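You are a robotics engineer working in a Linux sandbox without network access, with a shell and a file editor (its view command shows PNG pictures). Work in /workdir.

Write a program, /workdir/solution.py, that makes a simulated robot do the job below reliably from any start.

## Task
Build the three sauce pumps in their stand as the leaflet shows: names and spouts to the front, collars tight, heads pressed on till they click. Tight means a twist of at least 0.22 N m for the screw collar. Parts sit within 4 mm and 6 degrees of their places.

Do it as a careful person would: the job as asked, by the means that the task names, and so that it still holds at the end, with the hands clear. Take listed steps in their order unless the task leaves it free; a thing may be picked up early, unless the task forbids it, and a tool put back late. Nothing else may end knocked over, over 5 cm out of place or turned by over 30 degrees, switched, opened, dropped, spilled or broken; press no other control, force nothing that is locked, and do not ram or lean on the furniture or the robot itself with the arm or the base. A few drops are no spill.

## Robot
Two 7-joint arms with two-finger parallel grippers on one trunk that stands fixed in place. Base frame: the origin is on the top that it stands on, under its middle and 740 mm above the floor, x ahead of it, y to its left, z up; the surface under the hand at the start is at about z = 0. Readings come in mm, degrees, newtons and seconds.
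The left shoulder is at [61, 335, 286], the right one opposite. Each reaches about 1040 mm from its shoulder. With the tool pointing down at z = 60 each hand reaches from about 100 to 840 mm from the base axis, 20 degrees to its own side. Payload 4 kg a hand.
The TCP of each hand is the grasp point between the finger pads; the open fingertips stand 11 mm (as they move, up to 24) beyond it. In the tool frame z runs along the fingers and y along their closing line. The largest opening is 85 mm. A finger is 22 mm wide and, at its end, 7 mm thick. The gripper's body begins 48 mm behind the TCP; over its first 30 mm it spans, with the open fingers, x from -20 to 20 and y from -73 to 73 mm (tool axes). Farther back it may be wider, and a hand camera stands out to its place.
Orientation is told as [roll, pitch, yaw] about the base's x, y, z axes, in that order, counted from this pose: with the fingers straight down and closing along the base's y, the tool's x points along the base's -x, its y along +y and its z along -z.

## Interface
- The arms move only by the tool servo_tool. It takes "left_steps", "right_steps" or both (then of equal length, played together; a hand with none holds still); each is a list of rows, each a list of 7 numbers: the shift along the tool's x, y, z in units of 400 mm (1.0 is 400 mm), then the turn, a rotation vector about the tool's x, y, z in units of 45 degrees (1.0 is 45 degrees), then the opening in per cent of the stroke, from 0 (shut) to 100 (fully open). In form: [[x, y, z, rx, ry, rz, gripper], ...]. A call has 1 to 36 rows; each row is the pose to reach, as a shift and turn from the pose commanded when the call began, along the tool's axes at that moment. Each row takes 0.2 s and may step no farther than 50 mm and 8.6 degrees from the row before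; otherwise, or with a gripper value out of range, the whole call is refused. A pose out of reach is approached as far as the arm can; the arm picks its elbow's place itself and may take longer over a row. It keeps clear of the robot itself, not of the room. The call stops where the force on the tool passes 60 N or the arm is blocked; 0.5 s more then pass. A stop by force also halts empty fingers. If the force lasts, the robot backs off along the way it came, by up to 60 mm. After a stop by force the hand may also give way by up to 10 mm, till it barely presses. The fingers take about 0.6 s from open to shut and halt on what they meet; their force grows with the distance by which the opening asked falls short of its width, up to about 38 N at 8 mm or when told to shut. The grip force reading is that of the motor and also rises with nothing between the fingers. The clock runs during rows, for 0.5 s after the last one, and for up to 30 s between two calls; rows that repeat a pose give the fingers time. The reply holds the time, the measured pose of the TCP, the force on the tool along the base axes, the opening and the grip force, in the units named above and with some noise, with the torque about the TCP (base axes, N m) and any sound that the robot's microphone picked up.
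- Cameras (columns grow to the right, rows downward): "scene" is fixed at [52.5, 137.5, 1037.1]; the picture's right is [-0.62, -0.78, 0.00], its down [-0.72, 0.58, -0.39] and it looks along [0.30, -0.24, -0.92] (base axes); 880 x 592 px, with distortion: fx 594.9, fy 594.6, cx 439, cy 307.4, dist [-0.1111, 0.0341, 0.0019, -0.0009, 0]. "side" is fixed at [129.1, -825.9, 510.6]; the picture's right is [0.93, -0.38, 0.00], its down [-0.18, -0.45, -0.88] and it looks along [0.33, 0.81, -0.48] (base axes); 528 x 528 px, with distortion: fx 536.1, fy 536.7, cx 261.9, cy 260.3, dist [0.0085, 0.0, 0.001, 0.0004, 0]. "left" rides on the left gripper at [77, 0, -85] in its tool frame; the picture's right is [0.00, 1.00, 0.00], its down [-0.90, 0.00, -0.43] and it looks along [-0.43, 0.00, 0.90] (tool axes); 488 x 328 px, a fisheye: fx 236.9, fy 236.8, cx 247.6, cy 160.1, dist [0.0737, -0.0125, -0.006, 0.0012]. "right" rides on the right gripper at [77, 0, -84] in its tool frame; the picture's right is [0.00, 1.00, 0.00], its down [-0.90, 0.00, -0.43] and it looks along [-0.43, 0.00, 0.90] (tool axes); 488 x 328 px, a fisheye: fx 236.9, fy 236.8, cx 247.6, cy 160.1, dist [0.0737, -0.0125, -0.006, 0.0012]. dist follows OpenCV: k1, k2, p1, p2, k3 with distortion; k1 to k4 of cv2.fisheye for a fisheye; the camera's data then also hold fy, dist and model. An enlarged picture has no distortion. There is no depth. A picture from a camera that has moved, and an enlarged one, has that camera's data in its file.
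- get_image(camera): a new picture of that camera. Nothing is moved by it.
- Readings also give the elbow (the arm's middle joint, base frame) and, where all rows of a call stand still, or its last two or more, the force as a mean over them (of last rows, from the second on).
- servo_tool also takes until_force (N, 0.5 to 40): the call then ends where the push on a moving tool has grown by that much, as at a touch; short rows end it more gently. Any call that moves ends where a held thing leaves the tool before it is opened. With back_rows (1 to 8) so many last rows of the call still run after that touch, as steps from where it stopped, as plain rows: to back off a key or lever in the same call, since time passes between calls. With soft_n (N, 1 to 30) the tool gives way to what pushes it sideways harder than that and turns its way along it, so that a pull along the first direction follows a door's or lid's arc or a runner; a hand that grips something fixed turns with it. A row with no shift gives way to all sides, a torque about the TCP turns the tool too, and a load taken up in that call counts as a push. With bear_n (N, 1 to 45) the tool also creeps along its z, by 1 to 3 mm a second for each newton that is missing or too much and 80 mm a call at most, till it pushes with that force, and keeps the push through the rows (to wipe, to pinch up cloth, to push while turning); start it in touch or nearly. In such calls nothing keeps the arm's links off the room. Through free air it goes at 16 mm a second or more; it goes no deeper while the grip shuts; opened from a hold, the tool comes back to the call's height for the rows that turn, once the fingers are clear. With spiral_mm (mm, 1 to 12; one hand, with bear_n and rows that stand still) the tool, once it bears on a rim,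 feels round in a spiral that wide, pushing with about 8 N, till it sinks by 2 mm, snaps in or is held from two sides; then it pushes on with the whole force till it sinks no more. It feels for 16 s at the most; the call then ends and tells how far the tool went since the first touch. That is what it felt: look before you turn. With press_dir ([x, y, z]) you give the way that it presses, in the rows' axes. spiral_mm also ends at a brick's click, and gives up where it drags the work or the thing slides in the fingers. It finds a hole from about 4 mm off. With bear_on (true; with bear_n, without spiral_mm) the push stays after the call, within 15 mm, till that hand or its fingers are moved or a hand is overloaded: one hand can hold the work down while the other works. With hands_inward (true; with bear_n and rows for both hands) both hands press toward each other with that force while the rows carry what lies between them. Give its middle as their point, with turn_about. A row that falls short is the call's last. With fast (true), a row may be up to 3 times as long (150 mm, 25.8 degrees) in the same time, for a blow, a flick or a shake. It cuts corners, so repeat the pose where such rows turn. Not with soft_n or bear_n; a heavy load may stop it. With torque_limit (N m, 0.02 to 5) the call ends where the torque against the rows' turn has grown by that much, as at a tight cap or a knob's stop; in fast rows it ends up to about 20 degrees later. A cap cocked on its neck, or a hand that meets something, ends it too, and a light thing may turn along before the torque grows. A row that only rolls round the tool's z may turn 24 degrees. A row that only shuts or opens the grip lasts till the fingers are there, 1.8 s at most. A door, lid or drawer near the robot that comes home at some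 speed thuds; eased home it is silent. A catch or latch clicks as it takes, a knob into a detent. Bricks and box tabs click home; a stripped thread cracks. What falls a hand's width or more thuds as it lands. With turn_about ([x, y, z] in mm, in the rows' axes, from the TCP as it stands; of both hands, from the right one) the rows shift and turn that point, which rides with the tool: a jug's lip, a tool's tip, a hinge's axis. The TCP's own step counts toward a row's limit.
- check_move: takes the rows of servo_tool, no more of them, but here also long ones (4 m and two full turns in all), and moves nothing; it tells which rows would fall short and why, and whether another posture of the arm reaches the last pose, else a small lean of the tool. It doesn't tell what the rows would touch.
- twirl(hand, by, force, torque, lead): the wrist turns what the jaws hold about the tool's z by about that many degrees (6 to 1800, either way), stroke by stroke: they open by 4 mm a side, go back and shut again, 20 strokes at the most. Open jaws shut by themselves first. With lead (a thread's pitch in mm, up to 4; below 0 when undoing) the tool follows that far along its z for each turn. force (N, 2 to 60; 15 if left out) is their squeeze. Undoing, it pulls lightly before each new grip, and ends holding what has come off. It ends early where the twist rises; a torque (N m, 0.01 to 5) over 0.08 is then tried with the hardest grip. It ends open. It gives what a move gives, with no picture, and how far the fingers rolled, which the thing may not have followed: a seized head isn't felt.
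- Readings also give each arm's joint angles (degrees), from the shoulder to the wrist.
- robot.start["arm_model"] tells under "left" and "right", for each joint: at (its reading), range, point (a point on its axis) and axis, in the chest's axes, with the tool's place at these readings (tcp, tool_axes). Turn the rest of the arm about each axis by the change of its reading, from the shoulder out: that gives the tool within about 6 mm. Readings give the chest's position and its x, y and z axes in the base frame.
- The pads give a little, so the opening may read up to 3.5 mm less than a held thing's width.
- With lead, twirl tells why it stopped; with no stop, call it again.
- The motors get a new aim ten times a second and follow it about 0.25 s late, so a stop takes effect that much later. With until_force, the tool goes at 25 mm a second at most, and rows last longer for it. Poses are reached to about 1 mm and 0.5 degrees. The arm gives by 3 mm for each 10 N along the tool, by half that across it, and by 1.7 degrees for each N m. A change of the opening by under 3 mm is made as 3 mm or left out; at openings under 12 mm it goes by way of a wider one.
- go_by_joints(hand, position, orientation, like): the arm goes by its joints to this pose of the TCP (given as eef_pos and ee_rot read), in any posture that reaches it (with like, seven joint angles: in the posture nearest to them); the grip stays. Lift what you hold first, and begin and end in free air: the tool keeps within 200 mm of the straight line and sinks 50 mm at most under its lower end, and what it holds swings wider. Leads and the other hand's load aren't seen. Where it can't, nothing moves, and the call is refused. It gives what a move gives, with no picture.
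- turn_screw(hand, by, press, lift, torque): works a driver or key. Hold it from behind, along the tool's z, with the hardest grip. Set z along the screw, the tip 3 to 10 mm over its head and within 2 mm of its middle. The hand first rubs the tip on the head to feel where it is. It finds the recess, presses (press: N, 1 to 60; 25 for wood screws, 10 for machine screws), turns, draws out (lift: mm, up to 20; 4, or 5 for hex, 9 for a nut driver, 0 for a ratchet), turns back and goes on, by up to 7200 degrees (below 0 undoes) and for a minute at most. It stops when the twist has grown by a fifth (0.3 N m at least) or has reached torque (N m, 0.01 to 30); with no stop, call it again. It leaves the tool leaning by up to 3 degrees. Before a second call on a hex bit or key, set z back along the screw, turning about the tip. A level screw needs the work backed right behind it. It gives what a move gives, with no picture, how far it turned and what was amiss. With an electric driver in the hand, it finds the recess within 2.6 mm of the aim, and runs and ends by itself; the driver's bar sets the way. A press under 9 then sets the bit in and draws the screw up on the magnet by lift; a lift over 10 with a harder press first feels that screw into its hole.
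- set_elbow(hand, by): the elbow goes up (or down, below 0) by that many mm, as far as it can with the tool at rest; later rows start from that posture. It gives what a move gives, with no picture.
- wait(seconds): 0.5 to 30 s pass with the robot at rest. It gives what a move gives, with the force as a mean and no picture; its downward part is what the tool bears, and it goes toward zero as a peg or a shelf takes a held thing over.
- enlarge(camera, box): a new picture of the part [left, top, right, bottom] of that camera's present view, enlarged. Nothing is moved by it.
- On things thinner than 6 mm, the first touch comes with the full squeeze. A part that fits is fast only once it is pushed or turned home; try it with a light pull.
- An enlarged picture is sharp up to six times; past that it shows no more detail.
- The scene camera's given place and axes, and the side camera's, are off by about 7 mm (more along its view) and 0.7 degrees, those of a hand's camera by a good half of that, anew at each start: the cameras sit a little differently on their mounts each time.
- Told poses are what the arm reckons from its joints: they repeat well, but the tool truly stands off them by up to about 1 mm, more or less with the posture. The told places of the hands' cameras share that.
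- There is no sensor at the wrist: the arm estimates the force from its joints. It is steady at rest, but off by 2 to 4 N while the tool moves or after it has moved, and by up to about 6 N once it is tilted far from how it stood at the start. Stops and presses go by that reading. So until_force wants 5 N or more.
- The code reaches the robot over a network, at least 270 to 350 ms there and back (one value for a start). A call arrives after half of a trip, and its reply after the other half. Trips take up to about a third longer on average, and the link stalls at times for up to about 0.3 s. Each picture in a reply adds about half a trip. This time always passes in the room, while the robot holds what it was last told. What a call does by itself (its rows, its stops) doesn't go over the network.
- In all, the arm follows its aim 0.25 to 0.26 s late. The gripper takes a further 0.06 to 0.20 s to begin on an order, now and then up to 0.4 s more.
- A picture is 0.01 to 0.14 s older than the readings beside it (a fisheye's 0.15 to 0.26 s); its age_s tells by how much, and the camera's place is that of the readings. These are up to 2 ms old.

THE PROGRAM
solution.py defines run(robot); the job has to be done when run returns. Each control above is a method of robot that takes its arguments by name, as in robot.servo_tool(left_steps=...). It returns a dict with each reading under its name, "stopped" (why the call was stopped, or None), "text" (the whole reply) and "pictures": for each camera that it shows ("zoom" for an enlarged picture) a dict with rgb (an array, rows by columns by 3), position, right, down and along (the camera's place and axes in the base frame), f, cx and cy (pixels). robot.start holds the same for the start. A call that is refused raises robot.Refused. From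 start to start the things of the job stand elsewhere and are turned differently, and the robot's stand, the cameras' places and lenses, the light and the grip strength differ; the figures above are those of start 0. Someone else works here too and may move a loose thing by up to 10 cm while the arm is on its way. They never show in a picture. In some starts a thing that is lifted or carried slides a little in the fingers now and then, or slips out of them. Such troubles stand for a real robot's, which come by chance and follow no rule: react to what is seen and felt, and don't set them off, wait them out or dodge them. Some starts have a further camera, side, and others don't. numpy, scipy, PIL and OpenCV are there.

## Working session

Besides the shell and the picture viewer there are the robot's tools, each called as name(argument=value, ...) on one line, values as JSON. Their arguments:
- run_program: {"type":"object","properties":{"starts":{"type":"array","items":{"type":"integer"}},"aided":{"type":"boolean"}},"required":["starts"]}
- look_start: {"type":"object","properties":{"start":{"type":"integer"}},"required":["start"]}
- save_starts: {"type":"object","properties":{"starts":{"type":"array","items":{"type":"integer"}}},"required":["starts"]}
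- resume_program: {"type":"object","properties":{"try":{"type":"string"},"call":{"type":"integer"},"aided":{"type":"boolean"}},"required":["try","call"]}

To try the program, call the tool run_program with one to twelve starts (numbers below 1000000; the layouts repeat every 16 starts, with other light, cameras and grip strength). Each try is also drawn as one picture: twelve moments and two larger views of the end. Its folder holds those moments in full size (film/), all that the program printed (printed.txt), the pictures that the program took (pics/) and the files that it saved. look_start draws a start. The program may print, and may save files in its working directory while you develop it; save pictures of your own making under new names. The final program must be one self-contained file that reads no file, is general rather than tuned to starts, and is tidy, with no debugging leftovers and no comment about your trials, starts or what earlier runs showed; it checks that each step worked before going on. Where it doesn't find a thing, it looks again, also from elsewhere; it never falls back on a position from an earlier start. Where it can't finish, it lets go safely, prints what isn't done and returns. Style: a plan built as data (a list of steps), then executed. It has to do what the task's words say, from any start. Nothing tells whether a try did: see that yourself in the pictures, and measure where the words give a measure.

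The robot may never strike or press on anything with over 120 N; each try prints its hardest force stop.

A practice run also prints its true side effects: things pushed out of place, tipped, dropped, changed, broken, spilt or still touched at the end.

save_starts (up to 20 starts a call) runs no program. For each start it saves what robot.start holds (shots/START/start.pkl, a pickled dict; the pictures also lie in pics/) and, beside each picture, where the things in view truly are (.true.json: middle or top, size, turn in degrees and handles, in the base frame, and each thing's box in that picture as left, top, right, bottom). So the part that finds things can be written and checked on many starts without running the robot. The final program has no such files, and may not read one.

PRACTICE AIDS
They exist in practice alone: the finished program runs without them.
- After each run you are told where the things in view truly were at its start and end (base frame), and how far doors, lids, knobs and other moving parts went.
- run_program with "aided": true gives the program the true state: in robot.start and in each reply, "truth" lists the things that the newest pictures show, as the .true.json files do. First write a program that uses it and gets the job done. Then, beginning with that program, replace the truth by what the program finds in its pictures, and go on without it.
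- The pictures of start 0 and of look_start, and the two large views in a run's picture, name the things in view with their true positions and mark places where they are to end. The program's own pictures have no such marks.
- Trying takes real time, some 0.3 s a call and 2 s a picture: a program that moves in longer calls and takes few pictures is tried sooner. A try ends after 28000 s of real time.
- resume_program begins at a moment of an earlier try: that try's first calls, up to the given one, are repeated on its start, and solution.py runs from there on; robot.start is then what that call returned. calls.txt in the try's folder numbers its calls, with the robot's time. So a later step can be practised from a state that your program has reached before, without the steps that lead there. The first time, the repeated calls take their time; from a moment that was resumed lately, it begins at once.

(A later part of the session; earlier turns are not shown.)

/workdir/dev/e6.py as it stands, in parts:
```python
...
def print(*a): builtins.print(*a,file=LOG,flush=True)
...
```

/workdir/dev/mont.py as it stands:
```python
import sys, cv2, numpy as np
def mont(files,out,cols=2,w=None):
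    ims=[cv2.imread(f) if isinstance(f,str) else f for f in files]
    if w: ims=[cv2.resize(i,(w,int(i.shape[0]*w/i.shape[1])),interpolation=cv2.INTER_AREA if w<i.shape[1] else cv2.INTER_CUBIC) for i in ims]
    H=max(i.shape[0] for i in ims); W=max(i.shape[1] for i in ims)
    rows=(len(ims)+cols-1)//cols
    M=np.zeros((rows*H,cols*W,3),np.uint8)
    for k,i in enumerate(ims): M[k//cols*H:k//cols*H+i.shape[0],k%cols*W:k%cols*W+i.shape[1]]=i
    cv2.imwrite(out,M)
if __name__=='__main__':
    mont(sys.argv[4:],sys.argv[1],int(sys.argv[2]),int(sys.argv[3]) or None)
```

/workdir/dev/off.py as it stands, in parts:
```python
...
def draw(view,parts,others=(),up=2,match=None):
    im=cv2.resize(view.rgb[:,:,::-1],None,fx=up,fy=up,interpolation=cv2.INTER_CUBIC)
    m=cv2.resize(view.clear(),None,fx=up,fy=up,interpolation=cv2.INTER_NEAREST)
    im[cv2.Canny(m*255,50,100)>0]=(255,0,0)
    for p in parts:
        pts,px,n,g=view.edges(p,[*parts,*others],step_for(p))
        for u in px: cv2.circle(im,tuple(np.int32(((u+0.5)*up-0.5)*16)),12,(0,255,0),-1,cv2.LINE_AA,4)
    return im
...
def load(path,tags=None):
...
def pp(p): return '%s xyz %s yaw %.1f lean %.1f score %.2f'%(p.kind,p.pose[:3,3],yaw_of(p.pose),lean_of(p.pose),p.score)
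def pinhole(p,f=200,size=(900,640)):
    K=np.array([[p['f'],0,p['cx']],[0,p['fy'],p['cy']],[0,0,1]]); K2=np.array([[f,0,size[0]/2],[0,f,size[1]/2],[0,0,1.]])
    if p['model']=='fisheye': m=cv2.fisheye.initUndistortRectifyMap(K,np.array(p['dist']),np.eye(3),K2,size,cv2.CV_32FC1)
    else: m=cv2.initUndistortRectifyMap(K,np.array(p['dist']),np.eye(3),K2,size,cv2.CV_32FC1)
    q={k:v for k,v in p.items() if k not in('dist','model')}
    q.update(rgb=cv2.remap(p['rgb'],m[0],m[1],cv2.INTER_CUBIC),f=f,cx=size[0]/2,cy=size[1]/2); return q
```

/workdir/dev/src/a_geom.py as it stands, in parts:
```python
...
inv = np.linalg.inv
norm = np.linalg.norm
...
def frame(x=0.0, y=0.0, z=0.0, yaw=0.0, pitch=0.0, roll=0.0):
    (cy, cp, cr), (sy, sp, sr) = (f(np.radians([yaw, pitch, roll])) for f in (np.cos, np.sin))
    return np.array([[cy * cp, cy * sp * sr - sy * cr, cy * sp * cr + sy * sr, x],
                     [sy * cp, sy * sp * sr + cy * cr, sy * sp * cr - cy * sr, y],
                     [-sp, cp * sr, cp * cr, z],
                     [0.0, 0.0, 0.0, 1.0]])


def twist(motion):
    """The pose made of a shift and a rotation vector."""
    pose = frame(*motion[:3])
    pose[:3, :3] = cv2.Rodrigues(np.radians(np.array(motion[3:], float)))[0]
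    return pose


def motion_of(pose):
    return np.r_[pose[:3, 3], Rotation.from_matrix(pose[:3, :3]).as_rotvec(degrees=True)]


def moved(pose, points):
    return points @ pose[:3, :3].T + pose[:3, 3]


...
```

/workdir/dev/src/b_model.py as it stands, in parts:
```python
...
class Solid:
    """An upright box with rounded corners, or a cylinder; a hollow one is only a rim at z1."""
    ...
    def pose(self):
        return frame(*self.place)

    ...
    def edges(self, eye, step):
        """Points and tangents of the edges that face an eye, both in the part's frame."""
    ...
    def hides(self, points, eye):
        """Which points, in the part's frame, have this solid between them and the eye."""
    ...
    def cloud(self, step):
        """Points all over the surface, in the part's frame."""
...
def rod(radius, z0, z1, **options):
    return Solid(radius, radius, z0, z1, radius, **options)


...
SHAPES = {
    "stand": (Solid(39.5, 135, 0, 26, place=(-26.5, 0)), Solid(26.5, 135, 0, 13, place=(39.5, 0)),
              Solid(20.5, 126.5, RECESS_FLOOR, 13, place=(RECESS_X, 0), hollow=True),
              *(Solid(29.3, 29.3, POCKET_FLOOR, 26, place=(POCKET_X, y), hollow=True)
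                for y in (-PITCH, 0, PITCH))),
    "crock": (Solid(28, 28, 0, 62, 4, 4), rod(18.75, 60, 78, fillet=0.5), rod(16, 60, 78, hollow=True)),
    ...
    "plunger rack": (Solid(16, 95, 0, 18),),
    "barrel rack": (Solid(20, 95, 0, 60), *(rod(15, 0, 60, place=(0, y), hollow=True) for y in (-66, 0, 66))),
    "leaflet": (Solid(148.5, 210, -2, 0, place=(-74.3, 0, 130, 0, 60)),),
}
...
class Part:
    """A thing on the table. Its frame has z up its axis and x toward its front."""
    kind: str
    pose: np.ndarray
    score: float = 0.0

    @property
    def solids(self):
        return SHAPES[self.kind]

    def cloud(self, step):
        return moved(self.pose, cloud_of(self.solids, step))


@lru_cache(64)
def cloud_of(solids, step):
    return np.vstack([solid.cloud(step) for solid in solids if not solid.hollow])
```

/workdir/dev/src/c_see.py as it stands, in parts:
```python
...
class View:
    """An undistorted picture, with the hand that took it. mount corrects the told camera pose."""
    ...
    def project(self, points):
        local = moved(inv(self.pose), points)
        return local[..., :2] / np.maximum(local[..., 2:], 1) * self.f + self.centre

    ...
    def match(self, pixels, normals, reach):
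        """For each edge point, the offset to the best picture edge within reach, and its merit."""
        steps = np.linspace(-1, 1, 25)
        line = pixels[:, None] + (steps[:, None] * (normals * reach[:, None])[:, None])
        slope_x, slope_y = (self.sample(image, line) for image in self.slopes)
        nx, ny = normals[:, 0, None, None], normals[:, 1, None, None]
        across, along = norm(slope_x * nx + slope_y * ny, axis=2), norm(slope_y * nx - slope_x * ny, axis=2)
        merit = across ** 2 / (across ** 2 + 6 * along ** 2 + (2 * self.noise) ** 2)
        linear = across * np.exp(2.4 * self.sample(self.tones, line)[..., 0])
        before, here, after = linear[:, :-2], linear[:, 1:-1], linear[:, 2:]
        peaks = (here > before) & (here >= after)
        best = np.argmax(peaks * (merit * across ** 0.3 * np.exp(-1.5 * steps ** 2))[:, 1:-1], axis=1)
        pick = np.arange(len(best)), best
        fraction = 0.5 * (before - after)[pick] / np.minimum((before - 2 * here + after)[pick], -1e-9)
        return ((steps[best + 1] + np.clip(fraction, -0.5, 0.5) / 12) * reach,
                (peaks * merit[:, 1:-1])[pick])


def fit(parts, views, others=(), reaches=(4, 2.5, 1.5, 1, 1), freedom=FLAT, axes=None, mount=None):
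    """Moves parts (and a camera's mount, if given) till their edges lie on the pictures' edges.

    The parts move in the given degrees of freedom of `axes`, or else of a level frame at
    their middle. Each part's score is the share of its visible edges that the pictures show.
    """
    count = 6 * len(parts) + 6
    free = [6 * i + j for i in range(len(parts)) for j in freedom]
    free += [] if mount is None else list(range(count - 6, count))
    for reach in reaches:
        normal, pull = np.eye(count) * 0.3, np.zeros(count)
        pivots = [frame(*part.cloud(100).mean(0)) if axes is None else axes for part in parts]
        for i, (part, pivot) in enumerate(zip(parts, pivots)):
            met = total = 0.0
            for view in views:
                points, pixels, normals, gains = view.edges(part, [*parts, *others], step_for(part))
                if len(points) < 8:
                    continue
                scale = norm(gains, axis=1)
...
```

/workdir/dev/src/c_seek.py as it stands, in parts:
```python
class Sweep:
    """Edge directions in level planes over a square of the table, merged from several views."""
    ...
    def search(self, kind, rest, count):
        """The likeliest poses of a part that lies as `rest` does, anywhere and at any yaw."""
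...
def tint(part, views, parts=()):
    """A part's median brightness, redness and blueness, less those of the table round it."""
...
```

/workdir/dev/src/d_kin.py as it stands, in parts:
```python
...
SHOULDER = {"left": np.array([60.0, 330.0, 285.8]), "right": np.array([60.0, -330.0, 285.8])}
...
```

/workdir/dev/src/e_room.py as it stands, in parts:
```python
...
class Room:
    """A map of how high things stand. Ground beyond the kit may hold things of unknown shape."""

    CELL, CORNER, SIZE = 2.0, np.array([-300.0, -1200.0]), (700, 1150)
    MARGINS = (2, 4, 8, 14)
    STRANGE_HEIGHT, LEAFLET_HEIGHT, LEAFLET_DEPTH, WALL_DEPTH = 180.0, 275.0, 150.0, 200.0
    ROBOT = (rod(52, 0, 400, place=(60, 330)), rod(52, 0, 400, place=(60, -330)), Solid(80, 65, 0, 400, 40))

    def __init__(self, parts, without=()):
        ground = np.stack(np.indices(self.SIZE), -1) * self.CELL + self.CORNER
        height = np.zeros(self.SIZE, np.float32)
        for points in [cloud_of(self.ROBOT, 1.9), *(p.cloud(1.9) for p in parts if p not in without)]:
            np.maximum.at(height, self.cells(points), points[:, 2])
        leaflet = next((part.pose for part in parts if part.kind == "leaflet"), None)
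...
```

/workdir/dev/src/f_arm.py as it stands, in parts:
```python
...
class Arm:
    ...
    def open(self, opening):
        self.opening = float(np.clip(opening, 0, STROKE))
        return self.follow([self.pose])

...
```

```bash
cd /workdir && export OMP_NUM_THREADS=1 && python3 - <<'EOF'
p='dev/src/b_model.py'; s=open(p).read()
s=s.replace('(Solid(20, 95, 0, 60), *(rod(15, 0, 60, place=(0, y), hollow=True)','(Solid(23, 95, 0, 74), *(rod(16, 0, 74, place=(0, y), hollow=True)')
s=s.replace('''    score: float = 0.0

    @property
    def solids''','''    score: float = 0.0
    name: str = ""

    @property
    def solids''')
s=s.replace('''        return moved(self.pose, cloud_of(self.solids, step))
''','''        return moved(self.pose, cloud_of(self.solids, step))

    def share_in(self, other):
        """The share of this part's surface that lies within another part."""
        points = moved(inv(other.pose), self.cloud(6))
        return np.any([solid.hides(points, points + 0.01) for solid in other.solids if not solid.hollow],
                      axis=0).mean()
''')
open(p,'w').write(s)
p='dev/src/e_room.py'; s=open(p).read()
s=s.replace('150.0, 200.0','140.0, 188.0')
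open(p,'w').write(s)
EOF
cat > dev/src/c_sfind.py <<'EOF'


@dataclass(frozen=True)
class Stock:
    """How many of a kind the kit has, and what tells one from the things round it."""
    count: int
    cell: float
    score: float
    light: tuple = (-9, 9)


STOCK = {"pan": Stock(1, 3, 0.3, (-9, -0.15)), "crock": Stock(3, 1.5, 0.3), "barrel rack": Stock(1, 3, 0.35),
         "full rack": Stock(1, 3, 0.28), "collar": Stock(3, 1.5, 0.36, (-9, -0.2)),
         "barrel": Stock(3, 1.5, 0.34, (-0.35, 9)), "head": Stock(3, 1.5, 0.34, (-9, -0.2)),
         "plunger": Stock(3, 1.0, 0.34, (-0.35, 9))}
SAUCES = {"steak": (-0.47, 0.1, -0.05), "chili": (-0.4, 0.63, 0.05), "mustard": (-0.15, 0.05, -0.65)}
RACKED = 5.0


def find(kind, sweep, known, rests=(frame(),)):
    """Parts of a kind that a sweep shows and that aren't known yet, the clearest first."""
    stock, found = STOCK[kind], []
    leaflets = [part for part in known if part.kind == "leaflet"]
    candidates = [part for rest in rests for part in sweep.search(kind, rest, stock.count + 5)]
    for part in candidates:
        fit([part], sweep.views, [other for other in known if part.share_in(other) == 0], (4, 2, 2))
    for part in sorted(candidates, key=lambda part: -part.score):
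        tone = tint(part, sweep.views, known)
        if (part.score > stock.score and stock.light[0] < tone[0] < stock.light[1]
                and all(part.share_in(other) + other.share_in(part) < 0.3 for other in [*known, *found])
                and not any(lies_behind(part, leaflet) for leaflet in leaflets)):
            part.name = min(SAUCES, key=lambda sauce: norm(tone - SAUCES[sauce])) if kind == "crock" else kind
            found.append(part)
    return found


def lies_behind(part, leaflet):
    x, y = (inv(leaflet.pose) @ part.pose)[:2, 3]
    return x < (0 if abs(y) < leaflet.solids[0].half_y else -Room.WALL_DEPTH)


def find_stand(views):
    """The stand: pale, and bluer than the table all over."""
    stands = Sweep(views, (400, -200), 700, 4).search("stand", frame(), 4)
    for stand in stands:
        fit([stand], views, reaches=(8, 5, 3, 2))
    return max(stands, key=lambda stand: stand.score + 0.5 * tint(stand, views)[2])


def find_leaflet(stand, views):
    """The leaflet, which leans back behind the stand."""
    leaflets = [Part("leaflet", frame(stand.pose[0, 3] + x, stand.pose[1, 3] + y, yaw=180))
                for x in (80, 115, 150) for y in (-80, -40, 0, 40, 80)]
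    for leaflet in leaflets:
        fit([leaflet], views, [stand], (24, 14, 8, 4))
    return max(leaflets, key=lambda leaflet: leaflet.score)


def find_kit(stand, views):
    """Everything of the kit that the views show round the stand."""
    kit = [stand, find_leaflet(stand, views)]
    sweeps = {cell: Sweep(views, stand.pose[:2, 3] - [30, 0], 540, cell) for cell in (1.5, 3)}
    for kind, stock in STOCK.items():
        for part in find(kind, sweeps[stock.cell], kit) if kind != "plunger" else ():
            if sum(other.name == part.name for other in kit) < (1 if kind == "crock" else stock.count):
                kit.append(part)
    for rack in [part for part in kit if part.kind == "full rack"]:
        rack.kind = rack.name = "plunger rack"
        kit += [Part("plunger", rack.pose @ frame(0, y, RACKED), name="plunger") for y in (-66, 0, 66)]
    return kit
EOF
cat > dev/t8.py <<'EOF'
exec(open('/workdir/dev/off.py').read())
for run in sys.argv[1:]:
    vs,mounts,tp=load(glob.glob(f'runs/01[12]_start{run}/data.pkl')[0])
    sv=[v for v in vs if v.tag=='survey']
    t=time.time()
    st=find_stand(sv); lf=find_leaflet(st,sv)
    print('==',run,'truth',pp(tp[0]),'%.1fs'%(time.time()-t)); print('  rough',pp(st),'|',pp(lf))
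    kit=[st]; used=[]
    for side in sorted(mounts,key=lambda s:norm(SHOULDER[s][:2]-st.pose[:2,3])):
        used+=[x for x in vs if x.side==side]
        fit([p for p in kit if p.kind not in('leaflet','plunger')],used,reaches=(12,8,6,4,3,2,1.5,1),mount=mounts[side])
        kit=find_kit(st,used)
        print('  ',side,motion_of(mounts[side]),len(kit),'%.1fs'%(time.time()-t))
    print('  ',pp(kit[1]),'rel',(kit[1].pose-st.pose)[:2,3])
    s=''
    for p in kit:
        if p.kind=='leaflet': continue
        d=min([norm(q.pose[:2,3]-p.pose[:2,3]) for q in tp if q.kind==p.kind],default=-1)
        s+=' %s %.2f/%.1f'%(p.name,p.score,d)
    print(s,flush=True)
EOF
(python3 dev/t8.py 21 16 19 22 > v/o1.txt 2>&1 & python3 dev/t8.py 23 24 25 28 30 > v/o2.txt 2>&1; wait); cat v/o1.txt v/o2.txt
```

```text
== 21 truth stand xyz [448.  25.   0.] yaw -177.0 lean 0.0 score 0.00 2.3s
  rough stand xyz [443.83  24.7    0.  ] yaw -176.8 lean 0.0 score 0.51 | leaflet xyz [536.09 -17.66   0.  ] yaw 179.5 lean 0.0 score 0.36
   left [ 0.75  3.63 -6.3  -0.11 -0.07  0.1 ] 19 15.5s
   right [-0.42 -2.56 -0.13  0.09 -0.25 -0.24] 20 51.7s
   leaflet xyz [553.27 -17.34   0.  ] yaw -179.1 lean 0.0 score 0.25 rel [106.3  -42.29]
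  0.70/1.0 pan 0.58/1.3 chili 0.67/1.5 steak 0.58/1.2 mustard 0.54/1.2 barrel rack 0.82/-1.0 plunger rack 0.53/-1.0 collar 0.77/1.3 collar 0.76/1.5 collar 0.76/0.7 barrel 0.68/1.0 barrel 0.66/1.2 barrel 0.65/0.8 head 0.59/1.5 head 0.59/194.0 head 0.59/0.8 plunger 0.00/1.5 plunger 0.00/1.4 plunger 0.00/1.3
== 16 truth stand xyz [452. -25.   0.] yaw -180.0 lean 0.0 score 0.00 2.3s
  rough stand xyz [452.15 -23.1    0.  ] yaw -180.0 lean 0.0 score 0.49 | leaflet xyz [600.32   3.85   0.  ] yaw -178.4 lean 0.0 score 0.27
   right [-0.18 -2.07  0.1  -0.13  0.05  0.39] 20 19.1s
   left [ 3.86 -2.38  5.55 -0.19 -0.08  0.01] 20 54.8s
   leaflet xyz [561.07 -20.03   0.  ] yaw -179.6 lean 0.0 score 0.31 rel [108.68   4.69]
  0.71/0.5 pan 0.61/0.9 steak 0.66/0.8 mustard 0.62/1.3 chili 0.58/1.1 barrel rack 0.82/-1.0 plunger rack 0.53/-1.0 collar 0.80/0.6 collar 0.75/0.4 collar 0.75/1.2 barrel 0.70/0.8 barrel 0.65/1.1 barrel 0.62/0.5 head 0.64/85.7 head 0.63/1.3 head 0.62/0.6 plunger 0.00/0.6 plunger 0.00/0.5 plunger 0.00/0.3
== 19 truth stand xyz [ 399. -124.    0.] yaw -180.0 lean 0.0 score 0.00 2.3s
  rough stand xyz [ 400.55 -125.01    0.  ] yaw -179.9 lean 0.0 score 0.46 | leaflet xyz [521.69 -70.09   0.  ] yaw 179.3 lean 0.0 score 0.34
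   right [-1.05  3.16  0.6   0.09  0.08  0.05] 20 19.7s
   left [-0.92  1.14 -3.08 -0.02 -0.    0.46] 20 62.3s
   leaflet xyz [518.22 -66.47   0.  ] yaw 178.2 lean 0.0 score 0.33 rel [118.52  57.38]
  0.65/0.7 pan 0.55/0.9 chili 0.62/1.3 mustard 0.59/0.4 steak 0.54/0.9 barrel rack 0.81/-1.0 plunger rack 0.50/-1.0 collar 0.76/1.4 collar 0.75/0.9 collar 0.72/0.9 barrel 0.60/0.4 barrel 0.60/0.4 barrel 0.59/1.1 head 0.58/0.7 head 0.55/112.8 head 0.54/1.1 plunger 0.00/0.6 plunger 0.00/0.7 plunger 0.00/0.8
== 22 truth stand xyz [448.  30.   0.] yaw 178.0 lean 0.0 score 0.00 3.9s
  rough stand xyz [448.08  24.26   0.  ] yaw 176.4 lean 0.0 score 0.32 | leaflet xyz [526.06 -24.21   0.  ] yaw 177.9 lean 0.0 score 0.26
   left [-6.08 11.32 -0.89  0.59  1.07 -0.15] 18 22.2s
   right [ 2.04  0.79 10.16 -0.09 -0.1  -0.06] 20 73.2s
   leaflet xyz [554.94 -17.01   0.  ] yaw -179.0 lean 0.0 score 0.25 rel [106.65 -46.85]
  0.62/0.3 pan 0.53/0.3 steak 0.46/2.4 chili 0.42/1.0 mustard 0.36/6.7 barrel rack 0.58/-1.0 plunger rack 0.47/-1.0 collar 0.55/0.7 collar 0.47/0.7 collar 0.46/0.0 barrel 0.49/2.3 barrel 0.49/0.9 barrel 0.48/1.9 head 0.54/2.0 head 0.54/78.4 head 0.48/1.8 plunger 0.00/1.1 plunger 0.00/0.9 plunger 0.00/1.1
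== 23 truth stand xyz [ 376. -459.    0.] yaw -179.0 lean 0.0 score 0.00 2.3s
  rough stand xyz [ 373.46 -455.1     0.  ] yaw -179.2 lean 0.0 score 0.39 | leaflet xyz [ 488.65 -393.52    0.  ] yaw -178.3 lean 0.0 score 0.57
   right [-2.98  0.67 -8.94 -0.05 -0.03 -0.11] 20 20.5s
   left [-2.13 -3.89 -2.77  0.09 -0.13 -0.25] 20 49.5s
   leaflet xyz [ 492.26 -398.38    0.  ] yaw -178.3 lean 0.0 score 0.39 rel [116.93  60.57]
  0.65/0.7 pan 0.63/0.9 steak 0.64/0.5 mustard 0.57/0.3 chili 0.55/0.3 barrel rack 0.75/-1.0 plunger rack 0.51/-1.0 collar 0.77/0.5 collar 0.76/0.4 collar 0.75/0.2 barrel 0.68/0.4 barrel 0.63/0.9 barrel 0.56/0.6 head 0.60/0.5 head 0.58/0.5 head 0.57/109.3 plunger 0.00/0.6 plunger 0.00/0.5 plunger 0.00/0.6
== 24 truth stand xyz [ 415. -524.    0.] yaw -180.0 lean 0.0 score 0.00 2.1s
  rough stand xyz [ 411.8  -517.96    0.  ] yaw 179.9 lean 0.0 score 0.40 | leaflet xyz [ 556.77 -523.43    0.  ] yaw -178.8 lean 0.0 score 0.43
   right [-3.56  6.58  0.13  1.28 -0.08  0.27] 16 18.5s
   left [  0.16 -10.85 -11.41  -0.89   0.73  -0.16] 17 40.8s
   leaflet xyz [ 542.26 -520.88    0.  ] yaw -179.6 lean 0.0 score 0.44 rel [129.05   1.22]
  0.49/2.6 pan 0.34/3.1 steak 0.47/2.1 mustard 0.41/3.0 barrel rack 0.73/-1.0 plunger rack 0.43/-1.0 collar 0.46/1.9 collar 0.44/4.1 barrel 0.48/1.4 barrel 0.41/1.8 barrel 0.39/3.7 head 0.39/137.0 head 0.39/2.0 plunger 0.00/1.9 plunger 0.00/1.8 plunger 0.00/1.7
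== 25 truth stand xyz [ 455. -472.    0.] yaw -180.0 lean 0.0 score 0.00 2.0s
  rough stand xyz [ 455.98 -468.3     0.  ] yaw 179.7 lean 0.0 score 0.39 | leaflet xyz [ 541.6  -475.42    0.  ] yaw -179.0 lean 0.0 score 0.32
   right [-0.    0.22 -8.46  0.16  0.07 -0.64] 20 18.2s
   left [ 1.79  2.76  0.86  0.14 -0.16 -0.3 ] 20 45.2s
   leaflet xyz [ 541.52 -474.5     0.  ] yaw 179.8 lean 0.0 score 0.41 rel [85.99 -4.03]
  0.48/1.6 pan 0.55/1.0 mustard 0.59/2.2 chili 0.54/0.7 steak 0.50/1.7 barrel rack 0.78/-1.0 plunger rack 0.45/-1.0 collar 0.74/1.8 collar 0.72/0.8 collar 0.58/1.6 barrel 0.68/2.7 barrel 0.67/0.5 barrel 0.63/2.1 head 0.56/1.6 head 0.48/0.9 head 0.43/109.9 plunger 0.00/0.8 plunger 0.00/0.8 plunger 0.00/1.0
== 28 truth stand xyz [ 404. -123.    0.] yaw 179.0 lean 0.0 score 0.00 2.5s
  rough stand xyz [ 404.8  -123.75    0.  ] yaw 179.3 lean 0.0 score 0.42 | leaflet xyz [ 548.36 -122.57    0.  ] yaw -179.2 lean 0.0 score 0.36
   right [ 3.53 -1.7   5.27  0.04 -0.31 -0.11] 20 21.7s
   left [  0.03   4.04 -10.39  -0.33   0.16   0.56] 20 79.8s
   leaflet xyz [ 541.13 -121.25    0.  ] yaw 179.6 lean 0.0 score 0.61 rel [137.05   3.48]
  0.62/1.7 pan 0.60/2.4 steak 0.59/1.8 chili 0.57/1.1 mustard 0.52/2.4 barrel rack 0.81/-1.0 plunger rack 0.53/-1.0 collar 0.76/1.7 collar 0.73/1.3 collar 0.71/1.8 barrel 0.72/2.6 barrel 0.61/0.7 barrel 0.59/1.6 head 0.56/105.3 head 0.55/1.7 head 0.52/1.9 plunger 0.00/3.1 plunger 0.00/2.2 plunger 0.00/2.8
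== 30 truth stand xyz [ 394. -519.    0.] yaw 176.0 lean 0.0 score 0.00 3.9s
  rough stand xyz [ 396.47 -515.28    0.  ] yaw 176.3 lean 0.0 score 0.53 | leaflet xyz [ 542.77 -517.76    0.  ] yaw -179.2 lean 0.0 score 0.44
   right [ 0.54 -1.41 -3.93  0.05  0.09 -0.22] 20 27.5s
   left [ 0.7   7.04 -5.88  0.33  0.01  0.11] 20 62.8s
   leaflet xyz [ 541.23 -519.09    0.  ] yaw -179.9 lean 0.0 score 0.52 rel [146.71  -0.1 ]
  0.55/0.5 pan 0.49/0.8 mustard 0.64/1.1 chili 0.54/1.2 steak 0.53/1.4 barrel rack 0.77/-1.0 plunger rack 0.44/-1.0 collar 0.75/1.5 collar 0.64/1.6 collar 0.58/0.9 barrel 0.70/2.3 barrel 0.70/1.8 barrel 0.69/2.2 head 0.51/0.9 head 0.49/1.1 head 0.48/92.4 plunger 0.00/1.4 plunger 0.00/0.5 plunger 0.00/0.6
```

```bash
cd /workdir && export OMP_NUM_THREADS=1 && cat > dev/t9.py <<'EOF'
exec(open('/workdir/dev/off.py').read())
ims=[]
for run in (21,19,23):
    vs,mounts,tp=load(glob.glob(f'runs/01[12]_start{run}/data.pkl')[0])
    ps=[p for p in tp if p.kind!='plunger']
    for s in mounts: fit(ps,vs,reaches=(10,7,5,3,2,1.5,1,1),mount=mounts[s])
    lf=find_leaflet(ps[0],vs); print(pp(lf))
    d=pickle.load(open(glob.glob(f'runs/01[12]_start{run}/data.pkl')[0],'rb'))
    sc=[v for v in d['views'] if v['tag']=='scene'][0]
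    sv=View(pinhole(sc['pic'],590,(880,592)),np.eye(4),frame(z=-5000),85)
    sel=sorted([v for v in vs if v.tag=='survey'],key=lambda v:-len(v.edges(lf,[],3)[0]))[:2]
    for v in sel: ims.append(cv2.resize(draw(v,[lf]),(480,480)))
    px=sv.project(lf.cloud(100)); c=px.mean(0); im=draw(sv,[lf]); x0,y0=np.maximum(np.int32((c-190)*2),0)
    ims.append(cv2.resize(im[y0:y0+760,x0:x0+760],(480,480)))
mont(ims,'v/a.png',3)
EOF
python3 dev/t9.py
```

```text
leaflet xyz [552.6  -17.17   0.  ] yaw -179.2 lean 0.0 score 0.28
leaflet xyz [518.28 -66.33   0.  ] yaw 178.2 lean 0.0 score 0.32
leaflet xyz [ 491.88 -398.14    0.  ] yaw -178.2 lean 0.0 score 0.40
```

View /workdir/v/a.png

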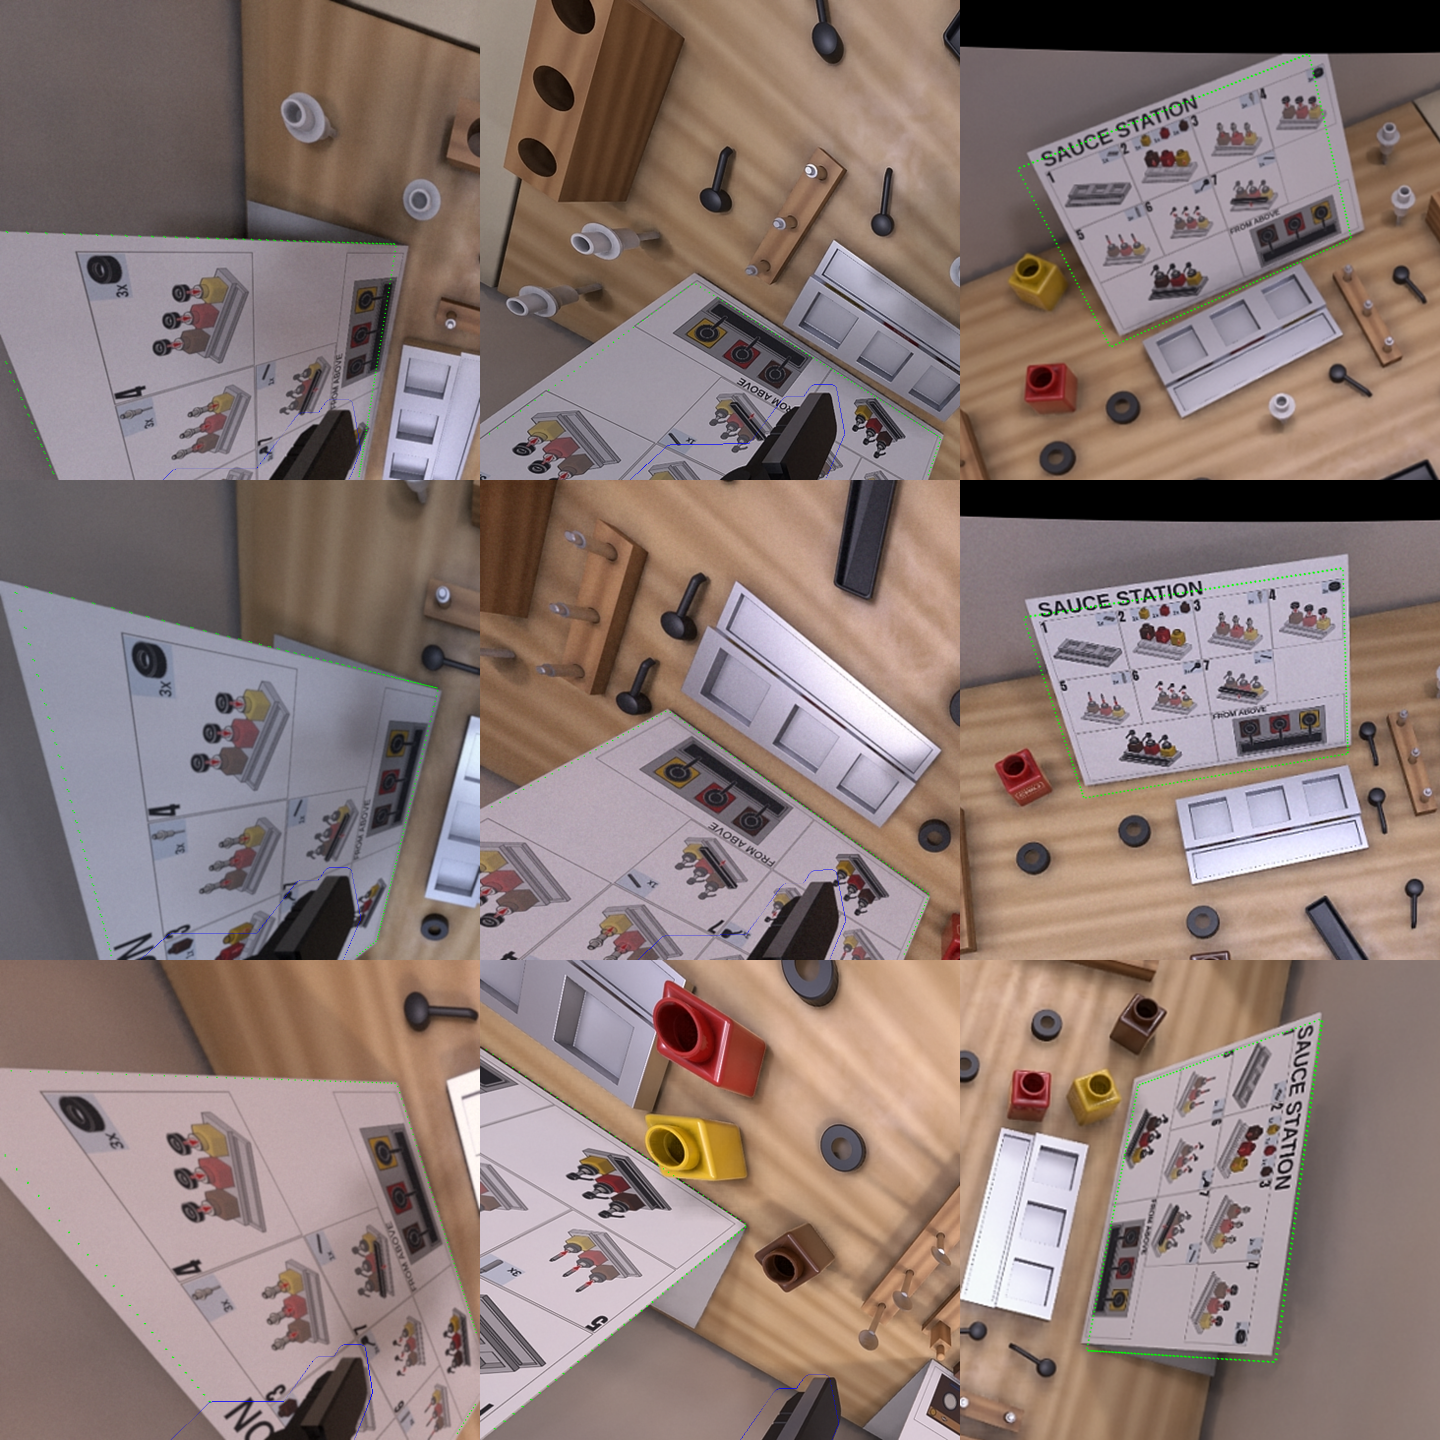

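```bash
cd /workdir && export OMP_NUM_THREADS=1 && cat > dev/t9.py <<'EOF'
exec(open('/workdir/dev/off.py').read())
D=[]
for run in (19,23,28):
    vs,mounts,tp=load(glob.glob(f'runs/01[12]_start{run}/data.pkl')[0])
    ps=[p for p in tp if p.kind!='plunger']
    for s in mounts: fit(ps,vs,reaches=(10,7,5,3,2,1.5,1,1),mount=mounts[s])
    lf=find_leaflet(ps[0],vs); print(pp(lf)); D.append((lf,vs))
def sc(lo,hi,hy,lean,L,W):
    c,s=np.cos(np.radians(lean)),np.sin(np.radians(lean))
    SHAPES['leaflet']=(Solid(L/2,W,-2,0,place=(-L/2*c,0,1.4+L/2*s,0,lean)),Solid((hi-lo)/2,hy,-2,0,place=(-(hi+lo)/2*c,0,1.4+(hi+lo)/2*s,0,lean),hollow=True))
    out=[]
    for r,vs in D:
        q=Part('leaflet',r.pose.copy()); fit([q],vs,reaches=(4,2)); out.append(q.score)
    return np.mean(out)
x=[10,260,200,60,297,210]; best=sc(*x); print(x,best)
for st in (2,1):
    for i in range(6):
        for d in (st,-st):
            while True:
                y=list(x); y[i]+=d; s=sc(*y)
                if s>best: x,best=y,s
                else: break
    print(x,best)
EOF
cat > dev/t10.py <<'EOF'
exec(open('/workdir/dev/off.py').read())
for run in sys.argv[1:]:
    vs,mounts,tp=load(glob.glob(f'runs/01[12]_start{run}/data.pkl')[0])
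    st0=find_stand([v for v in vs if v.tag=='survey'])
    side=min(mounts,key=lambda s:norm(SHOULDER[s][:2]-st0.pose[:2,3]))
    v=[x for x in vs if x.side==side and x.tag=='calib']; print('==',run,side,len(v))
    t=time.time()
    for off in [(0,0,0),*itertools.product((-4,4),(-4,4),(-7,7))]:
        mounts[side][:]=frame(*off); st=Part('stand',st0.pose.copy())
        fit([st],v,reaches=(8,6,4,3,2,1.5,1),mount=mounts[side])
        print('  ',off,motion_of(mounts[side]),pp(st))
    print(time.time()-t)
EOF
(python3 dev/t9.py > v/o1.txt 2>&1 & python3 dev/t10.py 22 24 25 > v/o2.txt 2>&1; wait); cat v/o1.txt v/o2.txt
```

```text
leaflet xyz [518.28 -66.33   0.  ] yaw 178.2 lean 0.0 score 0.32
leaflet xyz [ 491.88 -398.14    0.  ] yaw -178.2 lean 0.0 score 0.40
leaflet xyz [ 540.99 -121.23    0.  ] yaw 179.7 lean 0.0 score 0.63
[10, 260, 200, 60, 297, 210] 0.45955691592880377
[10, 260, 202, 60, 295, 210] 0.46862528269030806
[10, 261, 202, 61, 297, 210] 0.4798641744344827
== 22 left 6
   (0, 0, 0) [-5.59 11.8  -0.22  1.69  1.    1.86] stand xyz [448.33  24.54   0.  ] yaw 176.7 lean 0.0 score 0.36
   (-4, -4, -7) [-5.23  6.49 -7.33  1.36  0.44  1.91] stand xyz [448.28  22.96   0.  ] yaw 175.1 lean 0.0 score 0.26
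   (-4, -4, 7) [-4.39  2.02  3.92  0.76  0.17  1.46] stand xyz [448.39  23.29   0.  ] yaw 174.9 lean 0.0 score 0.20
   (-4, 4, -7) [-5.37  7.07 -3.26  0.17  0.47  0.95] stand xyz [447.84  26.2    0.  ] yaw 176.3 lean 0.0 score 0.35
   (-4, 4, 7) [-1.33  1.94  2.54 -0.8  -0.46 -0.06] stand xyz [448.85  26.64   0.  ] yaw 177.3 lean 0.0 score 0.36
   (4, -4, -7) [ 2.89 -3.5  -7.94 -0.41 -0.07  0.06] stand xyz [449.48  25.43   0.  ] yaw 177.7 lean 0.0 score 0.28
   (4, -4, 7) [-3.22 14.84  2.97  2.97  1.01  1.34] stand xyz [448.19  23.14   0.  ] yaw 176.3 lean 0.0 score 0.25
   (4, 4, -7) [ 0.6  13.04 -4.85  1.17  0.15 -0.37] stand xyz [448.13  28.67   0.  ] yaw 177.4 lean 0.0 score 0.36
   (4, 4, 7) [-1.65 13.39  3.89  1.41  0.66  0.21] stand xyz [448.57  27.95   0.  ] yaw 177.4 lean 0.0 score 0.35
1.491523027420044
== 24 right 6
   (0, 0, 0) [-7.44  9.22 -1.18  1.7   0.81  0.48] stand xyz [ 413.37 -520.88    0.  ] yaw 179.9 lean 0.0 score 0.49
   (-4, -4, -7) [-11.02   7.09  -5.33   1.61   1.24  -0.07] stand xyz [ 413.26 -521.05    0.  ] yaw -179.5 lean 0.0 score 0.40
   (-4, -4, 7) [-5.64 -2.62  1.85  0.06  0.01  0.07] stand xyz [ 414.76 -521.93    0.  ] yaw 179.7 lean 0.0 score 0.50
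   (-4, 4, -7) [-1.21  3.47 -4.62  0.25 -0.55  1.83] stand xyz [ 413.02 -521.44    0.  ] yaw 178.0 lean 0.0 score 0.36
   (-4, 4, 7) [-12.71   8.47   4.51   0.88   1.58  -1.74] stand xyz [ 412.19 -516.56    0.  ] yaw -177.8 lean 0.0 score 0.44
   (4, -4, -7) [ 6.3  -3.14 -5.58  0.3  -0.86  0.26] stand xyz [ 411.77 -519.11    0.  ] yaw 179.4 lean 0.0 score 0.30
   (4, -4, 7) [ 0.29 -2.67  3.71 -0.21  0.04 -0.38] stand xyz [ 413.1  -517.65    0.  ] yaw -179.8 lean 0.0 score 0.32
   (4, 4, -7) [-8.65 10.03 -5.96  1.27  1.7   0.82] stand xyz [ 412.32 -518.45    0.  ] yaw 179.9 lean 0.0 score 0.33
   (4, 4, 7) [ 4.97  5.29  4.65  0.48 -0.94  2.35] stand xyz [ 414.07 -518.71    0.  ] yaw 177.3 lean 0.0 score 0.40
1.6176495552062988
== 25 right 6
   (0, 0, 0) [ 3.91  0.89 -6.96  0.23 -0.57 -0.24] stand xyz [ 455.8  -470.14    0.  ] yaw 179.4 lean 0.0 score 0.42
   (-4, -4, -7) [ -3.11  -0.77 -10.81   0.43   0.51   0.39] stand xyz [ 455.89 -471.85    0.  ] yaw 179.0 lean 0.0 score 0.47
   (-4, -4, 7) [ 3.42  2.01  0.77  1.02 -1.33 -1.81] stand xyz [ 454.79 -468.95    0.  ] yaw -179.0 lean 0.0 score 0.33
   (-4, 4, -7) [-11.2    7.82 -11.39   0.93   1.62   0.44] stand xyz [ 455.57 -468.09    0.  ] yaw -179.6 lean 0.0 score 0.32
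   (-4, 4, 7) [-1.41 -3.47  8.11 -1.31 -0.3   0.17] stand xyz [ 456.01 -469.03    0.  ] yaw 178.8 lean 0.0 score 0.31
   (4, -4, -7) [ 0.52 -1.53 -9.72  0.26  0.13 -0.27] stand xyz [ 454.35 -471.83    0.  ] yaw 179.5 lean 0.0 score 0.66
   (4, -4, 7) [ 1.3  -4.46  4.95 -0.05  0.59  1.82] stand xyz [ 455.8  -469.44    0.  ] yaw 177.9 lean 0.0 score 0.29
   (4, 4, -7) [11.55  2.87 -6.15  0.29 -1.63  1.5 ] stand xyz [ 456.94 -469.8     0.  ] yaw 177.5 lean 0.0 score 0.39
   (4, 4, 7) [ 5.99 -0.2   6.2  -0.71 -0.49 -0.15] stand xyz [ 455.12 -468.99    0.  ] yaw 179.4 lean 0.0 score 0.31
1.349226713180542
```

```bash
cd /workdir && export OMP_NUM_THREADS=1 && python3 - <<'EOF'
p='dev/src/b_model.py'; s=open(p).read()
s=s.replace('''(Solid(148.5, 210, -2, 0, place=(-74.3, 0, 130, 0, 60)),),''','''(Solid(148.5, 210, -2, 0, place=(-73, 0, 130.5, 0, 60.5)),
                Solid(125.5, 202, -2, 0, place=(-66.6, 0, 119.2, 0, 60.5), hollow=True)),''')
open(p,'w').write(s)
EOF
cat > dev/t10.py <<'EOF'
import re
src=open('/workdir/dev/off.py').read(); exec(src)
code=open('/workdir/dev/src/c_see.py').read().replace('across ** 0.3','across ** EXP[0]').replace('normal, pull = np.eye(count) * 0.3, np.zeros(count)','normal, pull = np.eye(count) * 0.3, np.zeros(count); normal[-3:,-3:]+=np.eye(3)*DAMP[0]')
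EXP=[0.3]; DAMP=[0]; exec(code)
SHAPES['outline']=SHAPES['stand'][:2]
D=[]
for run in sys.argv[1:]:
    vs,mounts,tp=load(glob.glob(f'runs/01[12]_start{run}/data.pkl')[0])
    ps=[p for p in tp if p.kind!='plunger']
    for s in mounts:
        v=[x for x in vs if x.side==s and x.tag=='calib']
        if len(v)<5: continue
        fit(ps,[x for x in vs if x.side==s],reaches=(12,10,7,5,3,2,1.5,1,1),mount=mounts[s])
        st=Part('stand',ps[0].pose.copy()); fit([st],v,reaches=(2,1.5,1),mount=mounts[s])
        print(run,s,motion_of(mounts[s]),'%.2f'%st.score); D.append((v,mounts[s],mounts[s].copy(),st))
def trial(variant):
    rng=np.random.default_rng(0); res=[]
    for v,m,ref,st0 in D:
        ok=0
        for k in range(6):
            m[:]=ref@twist(rng.normal(0,[4,4,7,.4,.4,.4])); st=Part('stand',st0.pose@frame(*rng.normal(0,[4,4,0,.7])))
            for kind,ex,damp,reaches in variant:
                st.kind=kind; EXP[0]=ex; DAMP[0]=damp; fit([st],v,reaches=reaches,mount=m)
            ok+=st.score>st0.score-0.03
        res.append(int(ok))
    print(variant,res,sum(res),flush=True)
fine=('stand',.3,0,(4,3,2,1.5,1,1))
trial([('stand',.3,0,(12,8,6)),fine])
trial([('stand',.3,1e5,(16,12,12,8,8,6)),fine])
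trial([('outline',.3,1e5,(16,12,12,8,8,6)),fine])
trial([('outline',1,1e5,(16,12,12,8,8,6)),fine])
trial([('outline',1,0,(16,12,12,8,8,6)),fine])
trial([('outline',2,0,(20,16,12,12,8,8,6)),fine])
trial([('outline',1,0,(24,20,16,12,12,8,8,6)),fine])
EOF
(python3 dev/t10.py 21 22 23 24 > v/o1.txt 2>&1 & python3 dev/t10.py 16 19 25 28 30 > v/o2.txt 2>&1; wait); cat v/o1.txt v/o2.txt
```

```text
21 left [ 0.83  4.04 -6.44 -0.03 -0.09  0.11] 0.77
21 right [-0.49 -2.04 -0.6   0.19 -0.23 -0.28] 0.68
22 left [-2.98 10.94 -0.52  0.34  0.35  0.37] 0.76
22 right [ 2.79  1.   10.2  -0.04 -0.21  0.18] 0.72
23 right [-2.79  0.89 -9.02 -0.01 -0.07 -0.3 ] 0.66
24 right [-4.64 -1.97  3.08  0.28 -0.44  0.09] 0.71
[('stand', 0.3, 0, (12, 8, 6)), ('stand', 0.3, 0, (4, 3, 2, 1.5, 1, 1))] [3, 3, 2, 2, 3, 4] 17
[('stand', 0.3, 100000.0, (16, 12, 12, 8, 8, 6)), ('stand', 0.3, 0, (4, 3, 2, 1.5, 1, 1))] [6, 6, 4, 5, 6, 4] 31
[('outline', 0.3, 100000.0, (16, 12, 12, 8, 8, 6)), ('stand', 0.3, 0, (4, 3, 2, 1.5, 1, 1))] [5, 6, 4, 5, 6, 4] 30
[('outline', 1, 100000.0, (16, 12, 12, 8, 8, 6)), ('stand', 0.3, 0, (4, 3, 2, 1.5, 1, 1))] [5, 6, 4, 5, 6, 5] 31
[('outline', 1, 0, (16, 12, 12, 8, 8, 6)), ('stand', 0.3, 0, (4, 3, 2, 1.5, 1, 1))] [4, 5, 2, 5, 5, 4] 25
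[('outline', 2, 0, (20, 16, 12, 12, 8, 8, 6)), ('stand', 0.3, 0, (4, 3, 2, 1.5, 1, 1))] [1, 6, 0, 4, 6, 2] 19
[('outline', 1, 0, (24, 20, 16, 12, 12, 8, 8, 6)), ('stand', 0.3, 0, (4, 3, 2, 1.5, 1, 1))] [2, 6, 0, 4, 6, 0] 18
16 left [ 3.59 -2.59  4.78 -0.18 -0.06 -0.14] 0.77
16 right [ 0.37 -1.86  0.06 -0.09 -0.06  0.38] 0.73
19 left [-1.17  1.59 -3.44  0.06  0.03  0.53] 0.70
19 right [-1.63  3.17  0.75  0.1   0.19 -0.08] 0.66
25 right [ 0.25 -1.6  -9.32  0.23  0.16 -0.23] 0.67
28 left [  1.03   4.36 -11.15  -0.36   0.05   0.49] 0.69
28 right [ 3.61 -0.91  5.09  0.19 -0.29  0.1 ] 0.68
30 right [ 4.84 -0.61 -3.23  0.4  -0.35 -0.1 ] 0.69
[('stand', 0.3, 0, (12, 8, 6)), ('stand', 0.3, 0, (4, 3, 2, 1.5, 1, 1))] [3, 3, 2, 2, 1, 4, 1, 2] 18
[('stand', 0.3, 100000.0, (16, 12, 12, 8, 8, 6)), ('stand', 0.3, 0, (4, 3, 2, 1.5, 1, 1))] [6, 6, 5, 5, 6, 4, 5, 5] 42
[('outline', 0.3, 100000.0, (16, 12, 12, 8, 8, 6)), ('stand', 0.3, 0, (4, 3, 2, 1.5, 1, 1))] [5, 6, 5, 5, 5, 4, 4, 6] 40
[('outline', 1, 100000.0, (16, 12, 12, 8, 8, 6)), ('stand', 0.3, 0, (4, 3, 2, 1.5, 1, 1))] [5, 6, 5, 5, 6, 6, 4, 6] 43
[('outline', 1, 0, (16, 12, 12, 8, 8, 6)), ('stand', 0.3, 0, (4, 3, 2, 1.5, 1, 1))] [5, 5, 4, 5, 5, 5, 4, 5] 38
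[('outline', 2, 0, (20, 16, 12, 12, 8, 8, 6)), ('stand', 0.3, 0, (4, 3, 2, 1.5, 1, 1))] [4, 6, 5, 6, 4, 6, 5, 5] 41
[('outline', 1, 0, (24, 20, 16, 12, 12, 8, 8, 6)), ('stand', 0.3, 0, (4, 3, 2, 1.5, 1, 1))] [4, 6, 6, 6, 4, 6, 5, 4] 41
```

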